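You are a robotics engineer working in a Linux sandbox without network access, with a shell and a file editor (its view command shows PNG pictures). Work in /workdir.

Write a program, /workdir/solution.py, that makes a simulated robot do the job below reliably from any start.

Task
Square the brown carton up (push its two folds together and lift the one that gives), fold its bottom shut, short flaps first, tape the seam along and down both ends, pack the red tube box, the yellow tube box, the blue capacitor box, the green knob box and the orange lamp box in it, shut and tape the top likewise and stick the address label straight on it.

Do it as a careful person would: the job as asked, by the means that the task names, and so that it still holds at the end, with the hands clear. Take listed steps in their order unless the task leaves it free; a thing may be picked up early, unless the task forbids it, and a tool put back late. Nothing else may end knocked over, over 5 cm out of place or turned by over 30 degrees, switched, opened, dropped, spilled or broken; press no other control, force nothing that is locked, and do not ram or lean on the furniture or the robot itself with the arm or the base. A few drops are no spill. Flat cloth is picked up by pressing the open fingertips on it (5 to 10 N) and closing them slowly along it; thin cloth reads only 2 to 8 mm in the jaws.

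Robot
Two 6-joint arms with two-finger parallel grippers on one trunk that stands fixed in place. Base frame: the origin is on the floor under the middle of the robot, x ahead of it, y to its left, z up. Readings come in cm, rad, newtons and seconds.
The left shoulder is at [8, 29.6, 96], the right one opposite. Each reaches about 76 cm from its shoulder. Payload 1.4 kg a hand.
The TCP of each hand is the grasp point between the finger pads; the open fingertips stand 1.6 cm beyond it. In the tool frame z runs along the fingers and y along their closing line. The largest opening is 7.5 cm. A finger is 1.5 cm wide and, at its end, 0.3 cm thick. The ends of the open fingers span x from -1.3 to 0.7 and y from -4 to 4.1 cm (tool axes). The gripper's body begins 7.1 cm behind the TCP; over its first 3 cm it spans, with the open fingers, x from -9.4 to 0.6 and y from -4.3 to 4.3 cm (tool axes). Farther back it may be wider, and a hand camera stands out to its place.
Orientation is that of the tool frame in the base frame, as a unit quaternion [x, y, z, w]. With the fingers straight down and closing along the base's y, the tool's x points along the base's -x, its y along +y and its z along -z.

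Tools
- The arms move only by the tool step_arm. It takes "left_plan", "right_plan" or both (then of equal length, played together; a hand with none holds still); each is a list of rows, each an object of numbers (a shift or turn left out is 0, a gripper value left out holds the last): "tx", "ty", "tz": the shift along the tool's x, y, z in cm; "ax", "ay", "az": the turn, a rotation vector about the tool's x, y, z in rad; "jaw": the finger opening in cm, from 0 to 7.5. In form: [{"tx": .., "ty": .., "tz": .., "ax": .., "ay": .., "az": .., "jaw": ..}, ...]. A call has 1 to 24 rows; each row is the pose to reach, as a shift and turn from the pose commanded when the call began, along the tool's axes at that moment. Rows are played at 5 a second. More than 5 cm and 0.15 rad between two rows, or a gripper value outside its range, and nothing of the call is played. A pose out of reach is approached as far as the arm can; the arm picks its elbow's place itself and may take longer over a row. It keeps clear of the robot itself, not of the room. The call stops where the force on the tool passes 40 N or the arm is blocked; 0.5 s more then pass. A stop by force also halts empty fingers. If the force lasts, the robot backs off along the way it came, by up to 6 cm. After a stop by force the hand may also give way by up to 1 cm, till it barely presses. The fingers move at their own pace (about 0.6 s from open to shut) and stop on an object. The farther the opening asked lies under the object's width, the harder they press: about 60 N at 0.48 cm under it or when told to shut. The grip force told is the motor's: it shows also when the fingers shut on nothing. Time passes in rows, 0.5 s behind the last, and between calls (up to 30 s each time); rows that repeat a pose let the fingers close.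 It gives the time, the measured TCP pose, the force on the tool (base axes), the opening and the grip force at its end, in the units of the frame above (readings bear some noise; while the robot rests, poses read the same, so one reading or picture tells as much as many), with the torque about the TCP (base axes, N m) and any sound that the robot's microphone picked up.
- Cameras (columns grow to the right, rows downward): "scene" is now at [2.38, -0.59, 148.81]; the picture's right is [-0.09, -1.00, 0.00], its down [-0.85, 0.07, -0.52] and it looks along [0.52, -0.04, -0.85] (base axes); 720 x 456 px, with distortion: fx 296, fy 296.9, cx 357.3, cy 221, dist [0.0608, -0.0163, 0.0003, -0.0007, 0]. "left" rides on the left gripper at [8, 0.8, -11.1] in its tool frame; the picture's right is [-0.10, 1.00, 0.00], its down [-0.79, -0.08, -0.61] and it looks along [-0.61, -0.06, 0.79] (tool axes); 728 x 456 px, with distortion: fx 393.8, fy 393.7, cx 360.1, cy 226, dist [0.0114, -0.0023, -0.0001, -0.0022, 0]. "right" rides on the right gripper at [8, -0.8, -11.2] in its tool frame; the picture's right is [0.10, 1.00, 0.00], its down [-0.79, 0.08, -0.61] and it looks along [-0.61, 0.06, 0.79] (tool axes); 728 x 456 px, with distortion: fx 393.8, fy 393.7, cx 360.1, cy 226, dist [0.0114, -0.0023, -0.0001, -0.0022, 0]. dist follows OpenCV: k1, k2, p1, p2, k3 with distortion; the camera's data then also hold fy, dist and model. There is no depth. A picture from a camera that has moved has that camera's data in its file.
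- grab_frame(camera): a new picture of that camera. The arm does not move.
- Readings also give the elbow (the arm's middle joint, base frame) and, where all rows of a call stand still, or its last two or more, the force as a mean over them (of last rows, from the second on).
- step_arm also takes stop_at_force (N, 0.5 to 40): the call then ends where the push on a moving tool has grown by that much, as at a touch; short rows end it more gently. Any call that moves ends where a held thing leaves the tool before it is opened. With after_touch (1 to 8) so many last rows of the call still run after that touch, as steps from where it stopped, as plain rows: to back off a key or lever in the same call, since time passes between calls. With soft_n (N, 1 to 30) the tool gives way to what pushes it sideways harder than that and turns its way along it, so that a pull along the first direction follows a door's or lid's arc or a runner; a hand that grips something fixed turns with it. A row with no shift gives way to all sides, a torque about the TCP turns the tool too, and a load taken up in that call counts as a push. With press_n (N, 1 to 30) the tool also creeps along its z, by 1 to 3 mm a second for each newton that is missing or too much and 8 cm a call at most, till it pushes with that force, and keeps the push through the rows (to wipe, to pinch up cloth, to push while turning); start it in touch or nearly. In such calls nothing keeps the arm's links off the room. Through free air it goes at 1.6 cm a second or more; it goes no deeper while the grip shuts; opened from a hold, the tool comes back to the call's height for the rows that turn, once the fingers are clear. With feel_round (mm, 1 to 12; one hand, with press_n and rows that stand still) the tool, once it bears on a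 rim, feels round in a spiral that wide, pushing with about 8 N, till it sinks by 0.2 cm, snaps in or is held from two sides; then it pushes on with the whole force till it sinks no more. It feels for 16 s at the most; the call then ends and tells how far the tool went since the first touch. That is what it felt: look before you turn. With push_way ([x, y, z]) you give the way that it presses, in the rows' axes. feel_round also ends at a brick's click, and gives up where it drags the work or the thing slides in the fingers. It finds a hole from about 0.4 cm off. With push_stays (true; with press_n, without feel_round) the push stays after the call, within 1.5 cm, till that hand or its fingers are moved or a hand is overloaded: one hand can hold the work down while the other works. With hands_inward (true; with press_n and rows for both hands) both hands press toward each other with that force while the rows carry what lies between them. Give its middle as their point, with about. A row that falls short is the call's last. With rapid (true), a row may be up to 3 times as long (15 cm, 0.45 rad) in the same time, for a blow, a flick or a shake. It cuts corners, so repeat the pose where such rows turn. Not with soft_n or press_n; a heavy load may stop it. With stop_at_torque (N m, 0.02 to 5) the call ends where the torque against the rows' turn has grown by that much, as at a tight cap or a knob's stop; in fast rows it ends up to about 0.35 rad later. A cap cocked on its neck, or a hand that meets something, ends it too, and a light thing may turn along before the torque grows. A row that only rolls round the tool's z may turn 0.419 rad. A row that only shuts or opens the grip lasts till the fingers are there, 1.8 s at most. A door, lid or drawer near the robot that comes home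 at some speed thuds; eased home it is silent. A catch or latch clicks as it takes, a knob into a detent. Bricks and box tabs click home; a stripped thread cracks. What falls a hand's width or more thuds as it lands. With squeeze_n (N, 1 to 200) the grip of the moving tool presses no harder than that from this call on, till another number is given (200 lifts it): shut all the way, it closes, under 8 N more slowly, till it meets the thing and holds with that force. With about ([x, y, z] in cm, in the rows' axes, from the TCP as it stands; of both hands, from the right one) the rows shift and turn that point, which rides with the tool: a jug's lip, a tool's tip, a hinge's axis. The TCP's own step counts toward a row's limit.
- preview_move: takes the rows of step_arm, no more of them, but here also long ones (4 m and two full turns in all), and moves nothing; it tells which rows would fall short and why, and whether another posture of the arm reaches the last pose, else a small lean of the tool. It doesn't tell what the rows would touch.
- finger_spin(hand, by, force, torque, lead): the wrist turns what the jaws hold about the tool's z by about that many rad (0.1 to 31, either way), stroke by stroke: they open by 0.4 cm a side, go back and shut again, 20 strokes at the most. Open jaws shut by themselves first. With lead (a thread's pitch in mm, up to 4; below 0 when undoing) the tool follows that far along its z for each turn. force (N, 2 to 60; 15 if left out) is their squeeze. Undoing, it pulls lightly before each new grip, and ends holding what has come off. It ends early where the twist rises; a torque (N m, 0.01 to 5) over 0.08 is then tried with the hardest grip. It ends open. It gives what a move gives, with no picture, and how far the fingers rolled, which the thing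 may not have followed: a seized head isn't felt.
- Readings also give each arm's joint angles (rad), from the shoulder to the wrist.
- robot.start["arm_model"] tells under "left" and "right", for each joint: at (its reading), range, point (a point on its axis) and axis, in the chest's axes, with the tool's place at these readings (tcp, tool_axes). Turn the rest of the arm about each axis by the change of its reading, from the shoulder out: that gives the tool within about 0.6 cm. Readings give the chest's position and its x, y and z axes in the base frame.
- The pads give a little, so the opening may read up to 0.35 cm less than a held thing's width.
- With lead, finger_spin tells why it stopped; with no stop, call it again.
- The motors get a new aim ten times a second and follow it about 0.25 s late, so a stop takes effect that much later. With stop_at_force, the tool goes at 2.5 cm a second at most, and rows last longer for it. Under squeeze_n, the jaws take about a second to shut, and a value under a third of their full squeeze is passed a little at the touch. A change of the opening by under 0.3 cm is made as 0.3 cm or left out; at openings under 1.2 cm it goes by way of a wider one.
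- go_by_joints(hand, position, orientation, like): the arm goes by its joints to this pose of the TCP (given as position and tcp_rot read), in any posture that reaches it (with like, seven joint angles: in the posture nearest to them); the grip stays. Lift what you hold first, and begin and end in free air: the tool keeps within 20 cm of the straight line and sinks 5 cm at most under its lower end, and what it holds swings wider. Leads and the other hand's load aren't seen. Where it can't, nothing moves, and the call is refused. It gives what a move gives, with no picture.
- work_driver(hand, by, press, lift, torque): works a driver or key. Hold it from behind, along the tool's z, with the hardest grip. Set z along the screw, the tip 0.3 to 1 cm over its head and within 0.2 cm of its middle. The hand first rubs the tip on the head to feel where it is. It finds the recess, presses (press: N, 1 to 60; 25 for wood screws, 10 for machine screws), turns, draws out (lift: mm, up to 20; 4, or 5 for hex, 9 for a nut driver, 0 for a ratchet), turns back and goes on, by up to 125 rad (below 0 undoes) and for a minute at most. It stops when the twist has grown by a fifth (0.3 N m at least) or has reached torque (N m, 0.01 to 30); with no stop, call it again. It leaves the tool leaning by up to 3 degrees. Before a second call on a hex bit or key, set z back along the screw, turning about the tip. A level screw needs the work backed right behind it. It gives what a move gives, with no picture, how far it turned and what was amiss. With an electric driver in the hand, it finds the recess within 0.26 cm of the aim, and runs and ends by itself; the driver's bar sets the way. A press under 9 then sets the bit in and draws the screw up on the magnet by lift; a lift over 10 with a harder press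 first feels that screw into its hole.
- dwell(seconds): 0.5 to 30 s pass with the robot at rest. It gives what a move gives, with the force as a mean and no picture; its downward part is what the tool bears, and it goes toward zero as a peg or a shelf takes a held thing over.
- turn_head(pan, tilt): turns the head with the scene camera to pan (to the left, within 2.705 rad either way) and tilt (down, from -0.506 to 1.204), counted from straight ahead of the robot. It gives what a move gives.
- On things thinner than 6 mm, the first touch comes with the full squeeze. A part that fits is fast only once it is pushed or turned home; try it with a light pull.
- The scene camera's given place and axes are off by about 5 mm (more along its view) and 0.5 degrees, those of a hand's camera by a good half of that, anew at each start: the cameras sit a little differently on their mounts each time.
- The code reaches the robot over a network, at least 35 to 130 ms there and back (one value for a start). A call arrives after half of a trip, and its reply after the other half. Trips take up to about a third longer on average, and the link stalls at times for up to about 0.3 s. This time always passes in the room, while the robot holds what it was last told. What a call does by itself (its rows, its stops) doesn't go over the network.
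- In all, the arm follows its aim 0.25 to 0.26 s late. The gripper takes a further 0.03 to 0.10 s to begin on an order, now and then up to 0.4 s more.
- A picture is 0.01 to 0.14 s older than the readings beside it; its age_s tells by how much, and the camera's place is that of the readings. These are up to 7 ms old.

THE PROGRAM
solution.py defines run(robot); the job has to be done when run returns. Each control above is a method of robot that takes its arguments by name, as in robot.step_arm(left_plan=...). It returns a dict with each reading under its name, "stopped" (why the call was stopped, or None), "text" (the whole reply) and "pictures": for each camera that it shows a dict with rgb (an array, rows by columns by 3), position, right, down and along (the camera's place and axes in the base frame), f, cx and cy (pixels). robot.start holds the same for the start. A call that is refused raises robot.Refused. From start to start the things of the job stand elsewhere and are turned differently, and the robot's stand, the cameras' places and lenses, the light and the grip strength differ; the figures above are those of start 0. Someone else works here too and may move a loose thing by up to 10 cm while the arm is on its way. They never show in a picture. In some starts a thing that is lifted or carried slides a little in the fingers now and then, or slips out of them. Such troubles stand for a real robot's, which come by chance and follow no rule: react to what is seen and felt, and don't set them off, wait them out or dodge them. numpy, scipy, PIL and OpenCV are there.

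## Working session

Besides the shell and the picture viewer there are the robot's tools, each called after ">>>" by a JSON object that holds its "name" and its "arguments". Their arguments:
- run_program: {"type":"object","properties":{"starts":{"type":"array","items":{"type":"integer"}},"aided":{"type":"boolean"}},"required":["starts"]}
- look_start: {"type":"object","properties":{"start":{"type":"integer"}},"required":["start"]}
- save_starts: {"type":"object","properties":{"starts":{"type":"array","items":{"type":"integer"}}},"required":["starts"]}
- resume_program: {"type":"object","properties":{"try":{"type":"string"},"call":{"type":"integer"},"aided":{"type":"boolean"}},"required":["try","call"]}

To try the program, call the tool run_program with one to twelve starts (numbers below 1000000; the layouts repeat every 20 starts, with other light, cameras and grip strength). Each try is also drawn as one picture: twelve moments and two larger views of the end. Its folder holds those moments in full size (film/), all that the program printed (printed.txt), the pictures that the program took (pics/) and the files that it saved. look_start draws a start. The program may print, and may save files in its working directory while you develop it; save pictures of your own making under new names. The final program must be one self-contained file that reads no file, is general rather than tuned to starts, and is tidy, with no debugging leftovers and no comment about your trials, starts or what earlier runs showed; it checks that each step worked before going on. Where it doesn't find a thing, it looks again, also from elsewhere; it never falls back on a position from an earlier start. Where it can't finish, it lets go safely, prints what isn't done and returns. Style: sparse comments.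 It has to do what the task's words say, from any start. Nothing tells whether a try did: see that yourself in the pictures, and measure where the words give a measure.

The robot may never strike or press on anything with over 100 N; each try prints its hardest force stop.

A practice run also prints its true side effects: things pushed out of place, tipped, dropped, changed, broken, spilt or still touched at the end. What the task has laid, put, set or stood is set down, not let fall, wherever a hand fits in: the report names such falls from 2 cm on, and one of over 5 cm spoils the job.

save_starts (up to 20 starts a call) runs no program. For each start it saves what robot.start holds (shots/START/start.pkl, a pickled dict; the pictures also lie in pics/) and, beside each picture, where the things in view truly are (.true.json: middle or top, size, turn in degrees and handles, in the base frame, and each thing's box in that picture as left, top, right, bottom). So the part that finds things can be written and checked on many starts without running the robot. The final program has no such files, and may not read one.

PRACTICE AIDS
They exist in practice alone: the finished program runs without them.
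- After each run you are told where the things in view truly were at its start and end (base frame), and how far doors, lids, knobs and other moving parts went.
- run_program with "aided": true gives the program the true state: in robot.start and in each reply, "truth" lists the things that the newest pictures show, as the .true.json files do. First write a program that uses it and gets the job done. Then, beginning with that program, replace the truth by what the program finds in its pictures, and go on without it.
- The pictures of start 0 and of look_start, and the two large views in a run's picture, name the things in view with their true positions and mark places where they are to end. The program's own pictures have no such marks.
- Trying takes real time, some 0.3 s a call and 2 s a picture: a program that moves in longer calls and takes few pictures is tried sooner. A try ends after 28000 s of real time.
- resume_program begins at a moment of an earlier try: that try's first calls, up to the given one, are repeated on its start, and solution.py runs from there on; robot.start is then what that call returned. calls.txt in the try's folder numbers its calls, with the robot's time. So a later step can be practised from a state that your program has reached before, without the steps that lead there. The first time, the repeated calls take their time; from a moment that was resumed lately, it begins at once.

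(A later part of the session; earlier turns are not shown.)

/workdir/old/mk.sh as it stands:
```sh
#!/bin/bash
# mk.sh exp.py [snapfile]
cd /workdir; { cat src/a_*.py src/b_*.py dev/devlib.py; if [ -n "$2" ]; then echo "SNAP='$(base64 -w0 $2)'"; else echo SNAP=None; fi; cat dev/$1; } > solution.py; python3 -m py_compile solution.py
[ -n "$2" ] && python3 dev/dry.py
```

```bash
cd /workdir && ls src dev && wc -l src/*.py && cat dev/mk.sh && cat dev/x3.py && cat dev/dry2.py
```

```text
dev:
cal.pkl
chk.py
col.py
crop.py
devlib.py
dry.py
dry2.py
e1.py
e10.py
e11.py
e12.py
e13.py
e14.py
e15.py
e16.py
e17.py
e18.py
e19.py
e2.py
e20.py
e21.py
e22.py
e23.py
e24.py
e25.py
e26.py
e27.py
e28.py
e29.py
e2v.py
e3.py
e30.py
e31.py
e32.py
e33.py
e34.py
e35.py
e36.py
e37.py
e38.py
e39.py
e4.py
e40.py
e41.py
e42.py
e43.py
e44.py
e45.py
e5.py
e6.py
e7.py
e8.py
e9.py
ed.py
env.py
explib.py
fit1.py
fit2.py
fit3.py
gunlib.py
kin.py
lg.sh
live.py
mk.sh
model.py
mont.py
scan.py
snap.py
tr.py
vis.py
w.sh
x1.py
x2.py
x3.py
x4.py
x5.py
x6.py
x7.py

src:
a_geom.py
b_arm.py
c_sight.py
d_job.py
e_run.py
  124 src/a_geom.py
  294 src/b_arm.py
  402 src/c_sight.py
  981 src/d_job.py
   14 src/e_run.py
 1815 total
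#!/bin/bash
# mk.sh [-f] | [script-lines|file.py [snapfile]]
cd /workdir
if [ "$1" == "-f" ]; then cat src/[a-e]_*.py > solution.py
else { cat src/[a-d]_*.py dev/live.py; if [ -n "$2" ]; then echo "SNAP='$(base64 -w0 $2)'"; else echo SNAP=None; fi
 if [ -f "$1" ]; then cat $1; elif [ -n "$1" ]; then echo "def script(job):"; echo "    $1"; fi; } > solution.py; fi
python3 -m py_compile solution.py
def pack_pic(job, r, name):
    for arm in job.arms:
        if np.abs(arm.goal - HOME).max() > 0.2: pic(arm.side)
wrap_method(Job, 'pack_box', pack_pic)
wrap_method(Job, 'peel_label', lambda job, r: pic())
def true_roll(job, r, *legs):
    if legs[-1][1] > 5: return
    SPY.grab_frame(camera='scene'); t = SPY.seen; g, c, i = t.get('red tape gun'), t.get('brown carton'), t.get('brown carton inside')
    if not g or not c: return
    R = compose(job.right.pose(), inverse(job.grip))[1]
    a, b = unit(R @ vec(9.35, 1.73, 0)), unit(np.array(g['centre']) - g['handles'][0])
    P = g['centre'] + turn(np.cross(a, b)) @ R @ vec(14.15, -5.05, 0)
    yaw = job.carton.yaw + wrap(c['yaw'] + 90 - job.carton.yaw, 180); p = np.array(c['centre']); n = rz(c['yaw'] + 90) @ X
    p = p + 8.6 * n * np.sign(n @ (job.carton.middle - p))
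    log('      TRUE', rz(-yaw) @ (P - p - 5.05 * Z), true_carton(job.carton), angles())
wrap_method(Job, 'roll', true_roll)
class Spy2(Spy):
    def __getattr__(s, k):
        if k == 'go_by_joints': log('#%d REALIGN' % s.n, where(), *[np.degrees(a.q - a.goal) for a in s.body.arms])
        return Spy0(s, k)
Spy0 = Spy.__getattr__
Spy.__getattr__ = Spy2.__getattr__
GIVE_UP = True
"""offline dry run of the whole job on layouts: python3 dev/dry2.py 0 8 ..."""
import os,sys,traceback,pickle,time,glob
src=''.join(open(f).read() for f in sorted(glob.glob('/workdir/src/[a-e]_*.py')))
open('/workdir/tmp/all.py','w').write(src); exec(compile(src,'/workdir/tmp/all.py','exec'))
np.set_printoptions(precision=1,suppress=True,linewidth=170)
LAY=pickle.load(open('/workdir/tmp/lay0.pkl','rb'))
FIX={8:((54,-23,3),(-20,-5)),15:((59,-24,1),(-15,-5)),12:(None,(-5,-5)),1:((64,-13,-3),(-10,-5))}
NM={'red':'red tube box','yellow':'yellow tube box','blue':'blue capacitor box','green':'green knob box','orange':'orange lamp box'}
SEEN=set()
def layout(s):
    card,sh,T=LAY[s]; c,h=FIX.get(s,(None,None))
    if c: card=vec(c[0],c[1],74),rz(c[2])
    if h: sh=vec(*h,0)
    P={'card':card,'table':(vec(63.2,-2.3,74)+sh,rz(0)),'gun':(vec(57,-41.6,76.9)+sh,rz(10)),'paper':(vec(74,38.8,74)+sh,rz(0))}
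    for k,n in {**NM,'label':'address label','carton':'brown carton'}.items(): P[k]=np.array(T[n]['centre']),rz(T[n]['yaw']+90)
    return P
SKIP=('drive','track','glide','move','shift','travel','joints','<listcomp>','<dictcomp>','<genexpr>','<lambda>','press','jaws','fold','roll','attempt','tried','rest')
def where():
    st=[x for x in traceback.extract_stack() if x.filename.endswith('all.py') and x.name not in SKIP]
    return '%s/%s:%d'%(st[-2].name[:7] if len(st)>1 else '',st[-1].name,st[-1].lineno)
class Mock:
    Refused=RuntimeError
    def __getattr__(s,k): return lambda **kw:s.start
def one(s,verbose):
    P=layout(s); worst={}; near={}; rows=[0]; ev=[]
    robot=Mock(); robot.start=pickle.load(open(f'/workdir/shots/{s}/start.pkl','rb')); body=Body(robot); body.note=lambda r:r
    def drive(aims,jaws=None,**o):
        b=body; rows[0]+=max(map(len,aims.values())); b.heard+='rip'; f=where()
        for a,w in (jaws or {}).items():
            a.width=w
            if 'squeeze_n' in o: a.width=2.1 if 'take_gun' in f else BOXES[last[0]][1]-.1 if '/pick' in f else 0
        for a,qs in aims.items():
            if np.abs(qs[-1]-a.aim).max()<1e-9 and not jaws: continue
            room=b.room; o_=b.left if a is b.right else b.right
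            loaded=a.load is not None and np.any(a.load[0]); off=qs[-1]-a.goal
            pts=[q-off*(k/len(qs) if loaded else 0) for k,q in enumerate(qs)][::2]+[a.goal] if not loaded else [a.goal]
            pts=TRUE.pop(a,pts)
            for name in [k for k in room if k not in('carton','far','low') and not (k==last[0] and f.split('/')[1][:5] in('reach','pick:','take_','strok','stick','peel_','lay_g'))]+['arm']:
                b.room={name:room[name]} if name!='arm' else {'far':(np.ones(3)*999,np.eye(3),np.ones(3))}
                if name!='arm': o_.balls=lambda q:(np.full((1,3),999.),np.ones(1))
                c=b.gauge(a); o_.__dict__.pop('balls',None)
                d=c(a.goal) if name=='arm' and len(aims)>1 else min(map(c,pts))
                if d<(0.5 if name!='table' else -3 if len(a.held) else -0.6):
                    k=(f,a.side[0],name); near[k]=min(d,near.get(k,9))
            b.room=room
        for a in aims: a.q=a.goal.copy(); a.aim=aims[a][-1]
    TRUE={}
    def track(frames,*a,**k):
        for arm in frames[0]: TRUE[arm]=[arm.solve(*fr[arm][0])[0] for fr in frames[::2]+frames[-1:]]
        Body.track(body,frames,*a,**k); TRUE.clear()
    body.drive=drive; body.track=track; body.wait=body.settle=body.realign=lambda *a,**k:None
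    for arm in body.arms:
        def joints(P,R,arm=arm):
            q,room=arm.solve(P,R)
            if room<0.04:
                k=(arm.side[0],where()); j=np.argmin(np.minimum(q-LIMITS[:,0],LIMITS[:,1]-q))+1
                if k not in worst or room<worst[k][0]: worst[k]=(room,j,P.round())
            return Arm.joints(arm,P,R)
        arm.joints=joints
    sight=Sight(body); last=[None]
    class V:
        def fit(s,shape,pose,*a): return pose,1
        def taped(s,*a): return np.ones(3,bool)
    def spot(name,views,reach=None): sight.poses.setdefault(name,P[name]); last[0]=name; return True
    sight.shoot=lambda arm=None:V(); sight.calibrate=lambda:[]; sight.spot=spot; sight.measure=lambda n,v,r:(sight.poses[n],1)
    sight.flat_carton=lambda v:Carton('flat',*P['carton'][0][:2],heading(P['carton'][1])); sight.carton=lambda v,g,*a:(g,1); sight.gun_grip=lambda a,g:g
    job=Job(body,sight); t0=time.time()
    def stroke(ways,force):
        Job.stroke(job,ways,force)
        if len(ways)==1:
            way=list(ways.values())[0]; n=min(job.unpacked,key=lambda n:np.linalg.norm((job.poses[n][0]-way[0][0])[:2])); job.poses[n]=(job.poses[n][0]+way[-1][0]-way[0][0],job.poses[n][1]); last[0]=n
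    job.stroke=stroke
    def look():
        if job.carton.stance=='flat' and job.carton.angle>60 and not moved: moved.append(1); job.place(replace(job.carton,y=job.carton.y-3.5,x=job.carton.x+1,angle=80))
        job.rest(); return V()
    job.look=look; job.shows=lambda *a:False; moved=[]
    for n in ('put_aside','draw_out','lay_gun'):
        def w(*a,n=n):
            r=getattr(Job,n)(job,*a); k='gun' if n=='lay_gun' else a[0]; e='%s%s(%.0f,%.0f,%.0f)'%('DRAW ' if n=='draw_out' else '',k[:3],*job.poses[k][0][:2],heading(job.poses[k][1]))
            if e not in ev: ev.append(e)
        setattr(job,n,w)
    job.attempt=job.tried=lambda f,*a,**k:f(*a); err=''
    try:
        for what,step in job.steps():
            step()
            if what.startswith('lay the'): ev.append('EDGE %.1f'%(job.gun_spot[0][1]-job.edges[2]))
            if what.startswith('square'): ev.append('sq %.1f'%job.carton.x)
    except Exception as e: err=' | '.join('%s:%d'%(x.name,x.lineno) for x in traceback.extract_tb(e.__traceback__)[1:])+' '+repr(e)
    print('==',s,'bench',np.array(job.bench),' '.join(ev),'rows',rows[0],'%.0fs'%(time.time()-t0),err and 'ERR '+err)
    lim=0.5 if verbose else 0
    o=['IK %s %s %.0f q%d'%(*k,np.degrees(v[0]),v[1]) for k,v in worst.items() if verbose or v[0]<-0.03]+['%s %s %s %.1f'%(k[0],k[1],k[2],v) for k,v in near.items() if v<lim]
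    o=[x for x in o if x not in SEEN]; SEEN.update(o)
    if o: print('    '+'; '.join(o))
    return job
if __name__=='__main__':
    for s in sys.argv[1:]:
        if s!='-v': one(int(s),'-v' in sys.argv)
```

```bash
cd /workdir && cat src/a_geom.py src/b_arm.py
```

```text
import copy
import re
from contextlib import suppress
from dataclasses import dataclass, replace
from itertools import product

import cv2
import numpy as np
from scipy.ndimage import map_coordinates
from scipy.optimize import least_squares
from scipy.spatial.transform import Rotation

X, Y, Z = np.eye(3)
DOWN = np.diag([-1.0, 1.0, -1.0])
TIP = 1.6
TABLE = 74.0


class Failed(Exception):
    pass


def vec(*v):
    return np.array(v, float)


def unit(v):
    return np.asarray(v, float) / np.linalg.norm(v)


def turn(v):
    return Rotation.from_rotvec(v).as_matrix()


def rotvec(R):
    return Rotation.from_matrix(R).as_rotvec()


def rx(deg):
    c, s = np.cos(np.radians(deg)), np.sin(np.radians(deg))
    return np.array([[1, 0, 0], [0, c, -s], [0, s, c]])


def ry(deg):
    c, s = np.cos(np.radians(deg)), np.sin(np.radians(deg))
    return np.array([[c, 0, s], [0, 1, 0], [-s, 0, c]])


def rz(deg):
    c, s = np.cos(np.radians(deg)), np.sin(np.radians(deg))
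    return np.array([[c, -s, 0], [s, c, 0], [0, 0, 1]])


def axes(z, x=None, y=None):
    """Frame with this z and the nearest x or y."""
    z = unit(z)
    if x is not None:
        y = unit(np.cross(z, x))
    x = unit(np.cross(y, z))
    return np.column_stack([x, np.cross(z, x), z])


def wrap(deg, period=360):
    return (deg + period / 2) % period - period / 2


def tip(point, R):
    """Tool pose that puts the fingertips at a point."""
    return np.asarray(point, float) - TIP * R[:, 2], R


def compose(a, b):
    return a[0] + a[1] @ b[0], a[1] @ b[1]


def inverse(pose):
    return -pose[1].T @ pose[0], pose[1].T


def raised(pose, cm):
    return pose[0] + cm * Z, pose[1]


def blend(a, b, share):
    return a[0] + (b[0] - a[0]) * share, turn(rotvec(b[1] @ a[1].T) * share) @ a[1]


def heading(R):
    return np.degrees(np.arctan2(R[1, 0], R[0, 0]))


def block(x, y, yaw, half_x, half_y, height=0):
    """An upright block on the table: centre, axes and half sizes."""
    return vec(x, y, TABLE + height / 2), rz(yaw), vec(half_x, half_y, height / 2)


def apart(a, b):
    """Gap between two blocks, seen from above."""
    (P, R, h), (Q, S, k) = a, b
    ways = np.vstack([unit(v * vec(1, 1, 0)) for v in (R[:, 0], R[:, 1], S[:, 0], S[:, 1])])
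    return (np.abs(ways @ (P - Q)) - np.abs(ways @ R) @ h - np.abs(ways @ S) @ k).max()


def cuboid(xs, ys, zs):
    return np.array([[x, y, z] for x in xs for y in ys for z in zs], float)


def cylinder(x, y, radius, zs):
    return np.array([[x + radius * np.cos(a), y + radius * np.sin(a), z] for a in np.arange(24) * np.pi / 12 for z in zs])


def placed(pose, points):
    return pose[0] + points @ pose[1].T


def around(pose, points):
    """The block round some points of a pose's frame."""
    low, high = points.min(0), points.max(0)
    return placed(pose, (low + high) / 2), pose[1], (high - low) / 2


def steps(a, b, n):
    """n values from a (left out) to b."""
    return list(np.linspace(a, b, n + 1)[1:])


# ---------------------------------------------------------------- arms

UPPER, FORE, BEND, WRIST = 26.4, 25.225, 0.2404, 7.38
HAND = vec(4.4, 0, 16.68)
LIMITS = np.array([[-2.58, 3.01], [-1.53, 2.05], [0.45, 3.05], [-1.535, 1.535], [0.04, 3.10], [-2.059, 2.059]])
SPARE = 0.035
FRICTION = np.radians([0.38, 1.35, 1.0, 1.15, 1.25, 1.15])
DROOP = np.radians([0, -0.15, -0.2, 0, 0, 0])
STIFFNESS = vec(80, 80, 80, 10, 10, 10)
FINGER = np.array([[-0.3, 0.2, 0.9, 0.8], [-1.3, 0.4, -1.3, 1.6], [-1.5, 0.6, -4, 1.9], [-4.8, 0.6, -4.5, 1.9]])
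PALM = np.array([[x, y, -8, 2.4] for x in (-1.4, -7.4) for y in (-2.4, 2.4)] + [[-4.4, 0, -12, 3.3], [-4.4, 0, -15, 3.3]]
                + [[9, 0, -12.3, 2.3], [5, 0, -13, 1.4], [1.5, 0, -13, 1.4]])
HOME = vec(0, -0.6, 1.9, 0.6, 1.57, 0)


class Arm:
    """Joint angles are as read; poses are true ones, that is, corrected by offset and bias."""

    def __init__(self, side):
        self.side = side
        self.sign = -1 if side == 'left' else 1
        self.base = vec(6, -30 * self.sign, 96)
        self.offset, self.bias = np.zeros(6), np.zeros(3)
        self.trim = np.zeros(6)
        self.way = np.zeros(6)
        self.load = self.weight = self.cargo = None
        self.busy = False
        self.held = np.zeros((0, 4))

    def chain(self, q):
        s, d = self.sign, np.degrees(q)
        R1 = rz(s * d[0])
        shoulder = self.base + 2 * R1[:, 0]
        elbow = shoulder + UPPER * R1 @ ry(d[1])[:, 2]
        pitch = elbow + FORE * R1 @ ry(d[1] + d[2] - np.degrees(BEND))[:, 2]
        R4 = R1 @ ry(d[1] + d[2] + d[3])
        wrist = pitch + WRIST * R4[:, 2]
        R = R4 @ rx(s * (d[4] - 90)) @ rz(s * d[5])
        points = np.array([self.base, shoulder, elbow, pitch, wrist, wrist])
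        spins = np.array([s * Z, R1[:, 1], R1[:, 1], R1[:, 1], s * R4[:, 0], s * R[:, 2]])
        return wrist + R @ HAND, R, points, spins

    def pose(self, q=None):
        P, R = self.chain((self.q if q is None else q) + self.offset)[:2]
        return P + self.bias, R

    def solve(self, P, R):
        """Joints for a pose and their least distance from a limit (negative: out of reach)."""
        s = self.sign
        w = P - R @ HAND - self.base - self.bias
        yaw = np.arctan2(w[1], w[0])
        M = rz(-np.degrees(yaw)) @ R
        lean = np.arctan2(M[0, 2], M[2, 2])
        r, h = np.hypot(w[0], w[1]) - 2 - WRIST * np.sin(lean), w[2] - WRIST * np.cos(lean)
        c = (r * r + h * h - UPPER ** 2 - FORE ** 2) / (2 * UPPER * FORE)
        bend = np.arccos(np.clip(c, -1, 1))
        q2 = np.arctan2(r, h) - np.arctan2(FORE * np.sin(bend), UPPER + FORE * np.cos(bend))
        q4 = wrap(lean - q2 - bend - BEND, 2 * np.pi)
        q = vec(s * yaw, q2, bend + BEND, q4, np.pi / 2 - s * np.arcsin(np.clip(M[1, 2], -1, 1)),
                s * np.arctan2(M[1, 0], M[1, 1])) - self.offset
        return q, min((q - LIMITS[:, 0]).min(), (LIMITS[:, 1] - q).min()) - max(0, c - 1)

    def joints(self, P, R):
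        """Joints for a pose; at a limit the fingertips keep their place and the hand leans a little."""
        q, room = self.solve(P, R)
        if room > SPARE:
            return q

        def miss(q):
            P1, R1 = self.pose(q)
            return np.r_[P1 - P + TIP * (R1 - R)[:, 2], 3 * rotvec(R1 @ R.T)]
        low, high = LIMITS[:, 0] + SPARE, LIMITS[:, 1] - SPARE
        fit = least_squares(miss, np.clip(q, low + 1e-6, high - 1e-6), bounds=(low, high), ftol=1e-4)
        if np.linalg.norm(fit.fun) > 0.6:
            raise Failed(f'the {self.side} hand cannot reach {np.round(P)}')
        return fit.x

    def balls(self, q):
        """Centres and radii of balls that cover the arm and what it holds."""
        P, R, (_, _, elbow, pitch, wrist, _), spins = self.chain(q + self.offset)
        fingers = [FINGER * vec(1, s, 1, 1) + vec(0, s * self.width / 2, 0, 0) for s in (-1, 1)]
        hand = np.vstack(fingers + [PALM, self.held])
        knee = pitch + turn(BEND * spins[2]) @ (elbow - pitch)
        motor = -self.sign * spins[4]
        links = np.vstack([elbow, np.linspace(knee, pitch, 6), (pitch + wrist) / 2 + 3 * motor, np.linspace(wrist, wrist + 6 * motor, 3)])
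        return np.vstack([P + hand[:, :3] @ R.T, links]) + self.bias, np.r_[hand[:, 3], [6.2] * 2, [4.5] * 5, [3.6] * 4]

    def hand(self, swing, lean, roll=0):
        """Leans the fingers forward, swings them inward and rolls them, mirrored for the two arms."""
        return rz(self.sign * swing) @ ry(-lean) @ rz(self.sign * roll) @ DOWN

    def yielding(self, q, force, point):
        """How far the joints give while the tool exerts a force at a point of its own frame."""
        P, R, points, spins = self.chain(q + self.offset)
        return (np.cross(P + R @ point - points, force) * spins).sum(1) / 100 / STIFFNESS

    def command(self, q):
        """Motor aim that brings the joints to q against friction and load."""
        step = q - self.goal
        self.way = np.where(np.abs(step) > 5e-4, np.sign(step), self.way)
        self.goal = q
        aim = q + FRICTION * self.way + DROOP + self.trim
        for load in (self.load, self.weight):
            if load is not None:
                aim = aim + self.yielding(q, *load)
        return np.clip(aim, LIMITS[:, 0] - vec(0, 0, 0.1, 0, 0, 0), LIMITS[:, 1])

    def read(self, reply):
        k = self.side + '_'
        self.q = np.delete(reply[k + 'joint angles'], 2)
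        self.force = np.array(reply[k + 'contact_force'])
        self.width = reply[k + 'grip_width']

    def rest(self):
        self.aim, self.goal = self.q.copy(), self.q.copy()
        self.way, self.trim = np.zeros(6), np.zeros(6)

    @property
    def target(self):
        return self.pose(self.goal)

    @property
    def tip(self):
        P, R = self.pose()
        return P + TIP * R[:, 2]


class Body:
    def __init__(self, robot):
        self.robot = robot
        self.left, self.right = self.arms = Arm('left'), Arm('right')
        self.room = {'platform': (vec(0, 0, 80), np.eye(3), vec(17.5, 43.5, 6.3)),
                     'mast': (vec(-3, 0, 125), np.eye(3), vec(4, 4, 40)),
                     'table': (vec(60, 0, TABLE - 10), np.eye(3), vec(50, 70, 10))}
        self.heard = ''
        self.note(robot.start)
        for arm in self.arms:
            arm.rest()

    def note(self, reply):
        for arm in self.arms:
            arm.read(reply)
        self.heard += ''.join(line for line in reply['text'].splitlines() if line.startswith('heard'))
        return reply

    def drive(self, aims, jaws=None, **options):
        """Plays lists of motor aims."""
        n = max(map(len, aims.values()))
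        rows = {arm: [arm.aim] for arm in aims}
        for k in range(n):
            ends = {arm: (rows[arm][-1], a[min(k, len(a) - 1)]) for arm, a in aims.items()}
            parts = 1
            for arm, (a, b) in ends.items():
                (P0, R0), (P1, R1) = arm.chain(a)[:2], arm.chain(b)[:2]
                parts = max(parts, int(np.linalg.norm(P1 - P0) / 4.7) + 1,
                            int(np.linalg.norm(rotvec(R0.T @ R1)) / 0.143) + 1)
            for arm, (a, b) in ends.items():
                rows[arm] += steps(a, b, parts)
        for first in range(1, len(next(iter(rows.values()))), 24):
            plans = {}
            for arm, qs in rows.items():
                start = inverse(arm.chain(arm.aim)[:2])
                plan = plans[arm.side + '_plan'] = []
                for q in qs[first:first + 24]:
                    P, R = compose(start, arm.chain(q)[:2])
                    plan.append(dict(zip(('tx', 'ty', 'tz', 'ax', 'ay', 'az'), np.r_[P, rotvec(R)].tolist())))
                    if jaws and arm in jaws:
                        plan[-1]['jaw'] = float(jaws[arm])
                    arm.aim = q
            reply = self.note(self.robot.step_arm(**plans, **options))
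            if reply['stopped']:
                for arm in self.arms:
                    arm.rest()
                raise Failed(reply['stopped'])
            if last := re.search(r'row (\d+): the arm would meet', reply['text']):
                for arm, qs in rows.items():
                    arm.aim, arm.goal = qs[first + int(last[1]) - 2], arm.q
                raise Failed('an arm would meet the robot')

    def track(self, frames, jaws=None, at=vec(0, 0, TIP), **options):
        """Plays one frame a row; a frame gives for each arm a pose and the force to exert at a tool point."""
        joints = [{arm: arm.joints(*pose) for arm, (pose, _) in frame.items()} for frame in frames]
        aims = {arm: [] for arm in frames[0]}
        for frame, qs in zip(frames, joints):
            for arm, (_, force) in frame.items():
                arm.load = None if force is None else (force, at)
                aims[arm].append(arm.command(qs[arm]))
        self.drive(aims, jaws, **options)

    def glide(self, goals, speed=2.0, jaws=None, **options):
        """Straight lines to poses, at about speed cm a row and without any force."""
        starts = {arm: arm.target for arm in goals}
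        n = 1 + int(max(max(np.linalg.norm(goals[arm][0] - P) / speed,
                            np.linalg.norm(rotvec(goals[arm][1] @ R.T)) / min(0.12, 0.06 * speed))
                        for arm, (P, R) in starts.items()))
        self.track([{arm: (blend(starts[arm], goals[arm], s), None) for arm in goals} for s in steps(0, 1, n)],
                   jaws, **options)

    def move(self, arm, *poses, **options):
        for pose in poses:
            self.glide({arm: pose}, **options)

    def shift(self, arm, by, **options):
        P, R = arm.target
        self.glide({arm: (P + by, R)}, **options)

    def press(self, forces, rows=5, at=vec(0, 0, TIP)):
        """Changes the forces that the hands exert where they stand."""
        old = {arm: arm.load[0] if arm.load else np.zeros(3) for arm in forces}
        self.track([{arm: (arm.target, old[arm] + (force - old[arm]) * s) for arm, force in forces.items()}
                    for s in steps(0, 1, rows)], at=at)

    def settle(self, *arms, rounds=2):
        """Removes what is left of the joints' lag, in free air."""
        for _ in range(rounds):
            aims = {}
            for arm in arms:
                miss = arm.goal - arm.q
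                off = np.abs(miss) > np.radians([0.08, 0.12, 0.12, 0.25, 0.3, 0.6])
                if off.any():
                    arm.trim = arm.trim + miss * off * np.where(miss * arm.way < 0, 0.5, 1)
                    arm.way = np.where(off, np.sign(miss), arm.way)
                    aims[arm] = [arm.command(arm.goal)]
            if aims:
                self.drive(aims)

    def jaws(self, openings, **options):
        self.drive({arm: [arm.aim] for arm in openings}, openings, **options)

    def wait(self, seconds):
        self.note(self.robot.dwell(seconds=seconds))

    def gauge(self, arm, without=()):
        """A function that tells how far the arm is from everything else at given joints."""
        centres, frames, halves = map(np.array, zip(*(v for k, v in self.room.items() if k not in without)))
        other = self.left if arm is self.right else self.right
        others, sizes = other.balls(other.goal)

        def clearance(q):
            points, radii = arm.balls(q)
            d = np.abs((points - centres[:, None]) @ frames) - halves[:, None]
            to_blocks = np.linalg.norm(np.maximum(d, 0), axis=2) + np.minimum(d.max(2), 0)
            to_other = np.linalg.norm(points - others[:, None], axis=2) - sizes[:, None]
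            return (np.vstack([to_blocks, to_other]) - radii).min()
        return clearance

    def route(self, arm, goal):
        """Joint angles along a clear way to the goal."""
        clearance, start = self.gauge(arm), arm.goal
        first, last = clearance(start), clearance(goal)

        def line(a, b):
            return steps(a, b, int(np.abs(b - a) @ vec(12, 11, 9, 7, 6, 5)) + 1)

        def clear(q):
            return clearance(q) > min(3, first - 0.3 + slope * np.abs(q - start).sum(), last - 0.3 + slope * np.abs(q - goal).sum())

        rng = np.random.default_rng(0)
        for spread, slope in ((0, 3), (0.15, 3), (0.3, 3), (0, 1.5), (0.15, 1.5), (0.3, 1.5), (0.5, 1.5), (0.5, 0.7), (0.8, 0.7)):
            ways = []
            for k in range(150 if spread else 1):
                vias = np.array([start, goal] if k % 2 else [(start + goal) / 2])
                vias += spread * rng.normal(size=vias.shape) * vec(0.6, 0.7, 0.8, 1, 1, 1) * (k % 3 > 0)
                vias += min(2 * spread, 1) * rng.random() ** 2 * (HOME - vias) * vec(0, 1, 1, 1, 1, 0)
                vias = np.clip(vias, LIMITS[:, 0] + 0.12, LIMITS[:, 1] - 0.12)
                stops = [start, *vias, goal]
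                if all(map(clear, vias)):
                    ways.append([q for a, b in zip(stops, stops[1:]) for q in line(a, b)])
            for way in sorted(ways, key=len):
                if all(map(clear, way[1::3] + way[2::3] + way[::3])):
                    return way
        raise Failed(f'no clear way for the {arm.side} arm')

    def travel(self, arm, goal, jaw=None):
        """Takes an arm to a pose or to joint angles, round whatever is in the way."""
        goal = arm.joints(*goal) if isinstance(goal, tuple) else goal
        arm.trim, arm.load = np.zeros(6), None
        if jaw is not None and jaw < arm.width - 0.3:
            self.jaws({arm: jaw})
        if np.abs(goal - arm.goal).max() > 1e-3:
            self.drive({arm: [arm.command(q) for q in self.route(arm, goal)]})
            self.realign(arm)
        if jaw is not None and jaw > arm.width + 0.3:
            self.jaws({arm: jaw})

    def realign(self, arm):
        """In free air, sets the commanded pose absolutely where a stop has left it in doubt."""
        if np.linalg.norm(arm.pose()[0] - arm.target[0]) > 1.5 or np.abs(arm.q - arm.goal).max() > 0.07:
            P, R = arm.chain(arm.aim)[:2]
            with suppress(self.robot.Refused):
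                self.note(self.robot.go_by_joints(hand=arm.side, position=P.tolist(), like=np.insert(arm.aim, 2, 0).tolist(),
                                                  orientation=Rotation.from_matrix(R).as_quat().tolist()))
```

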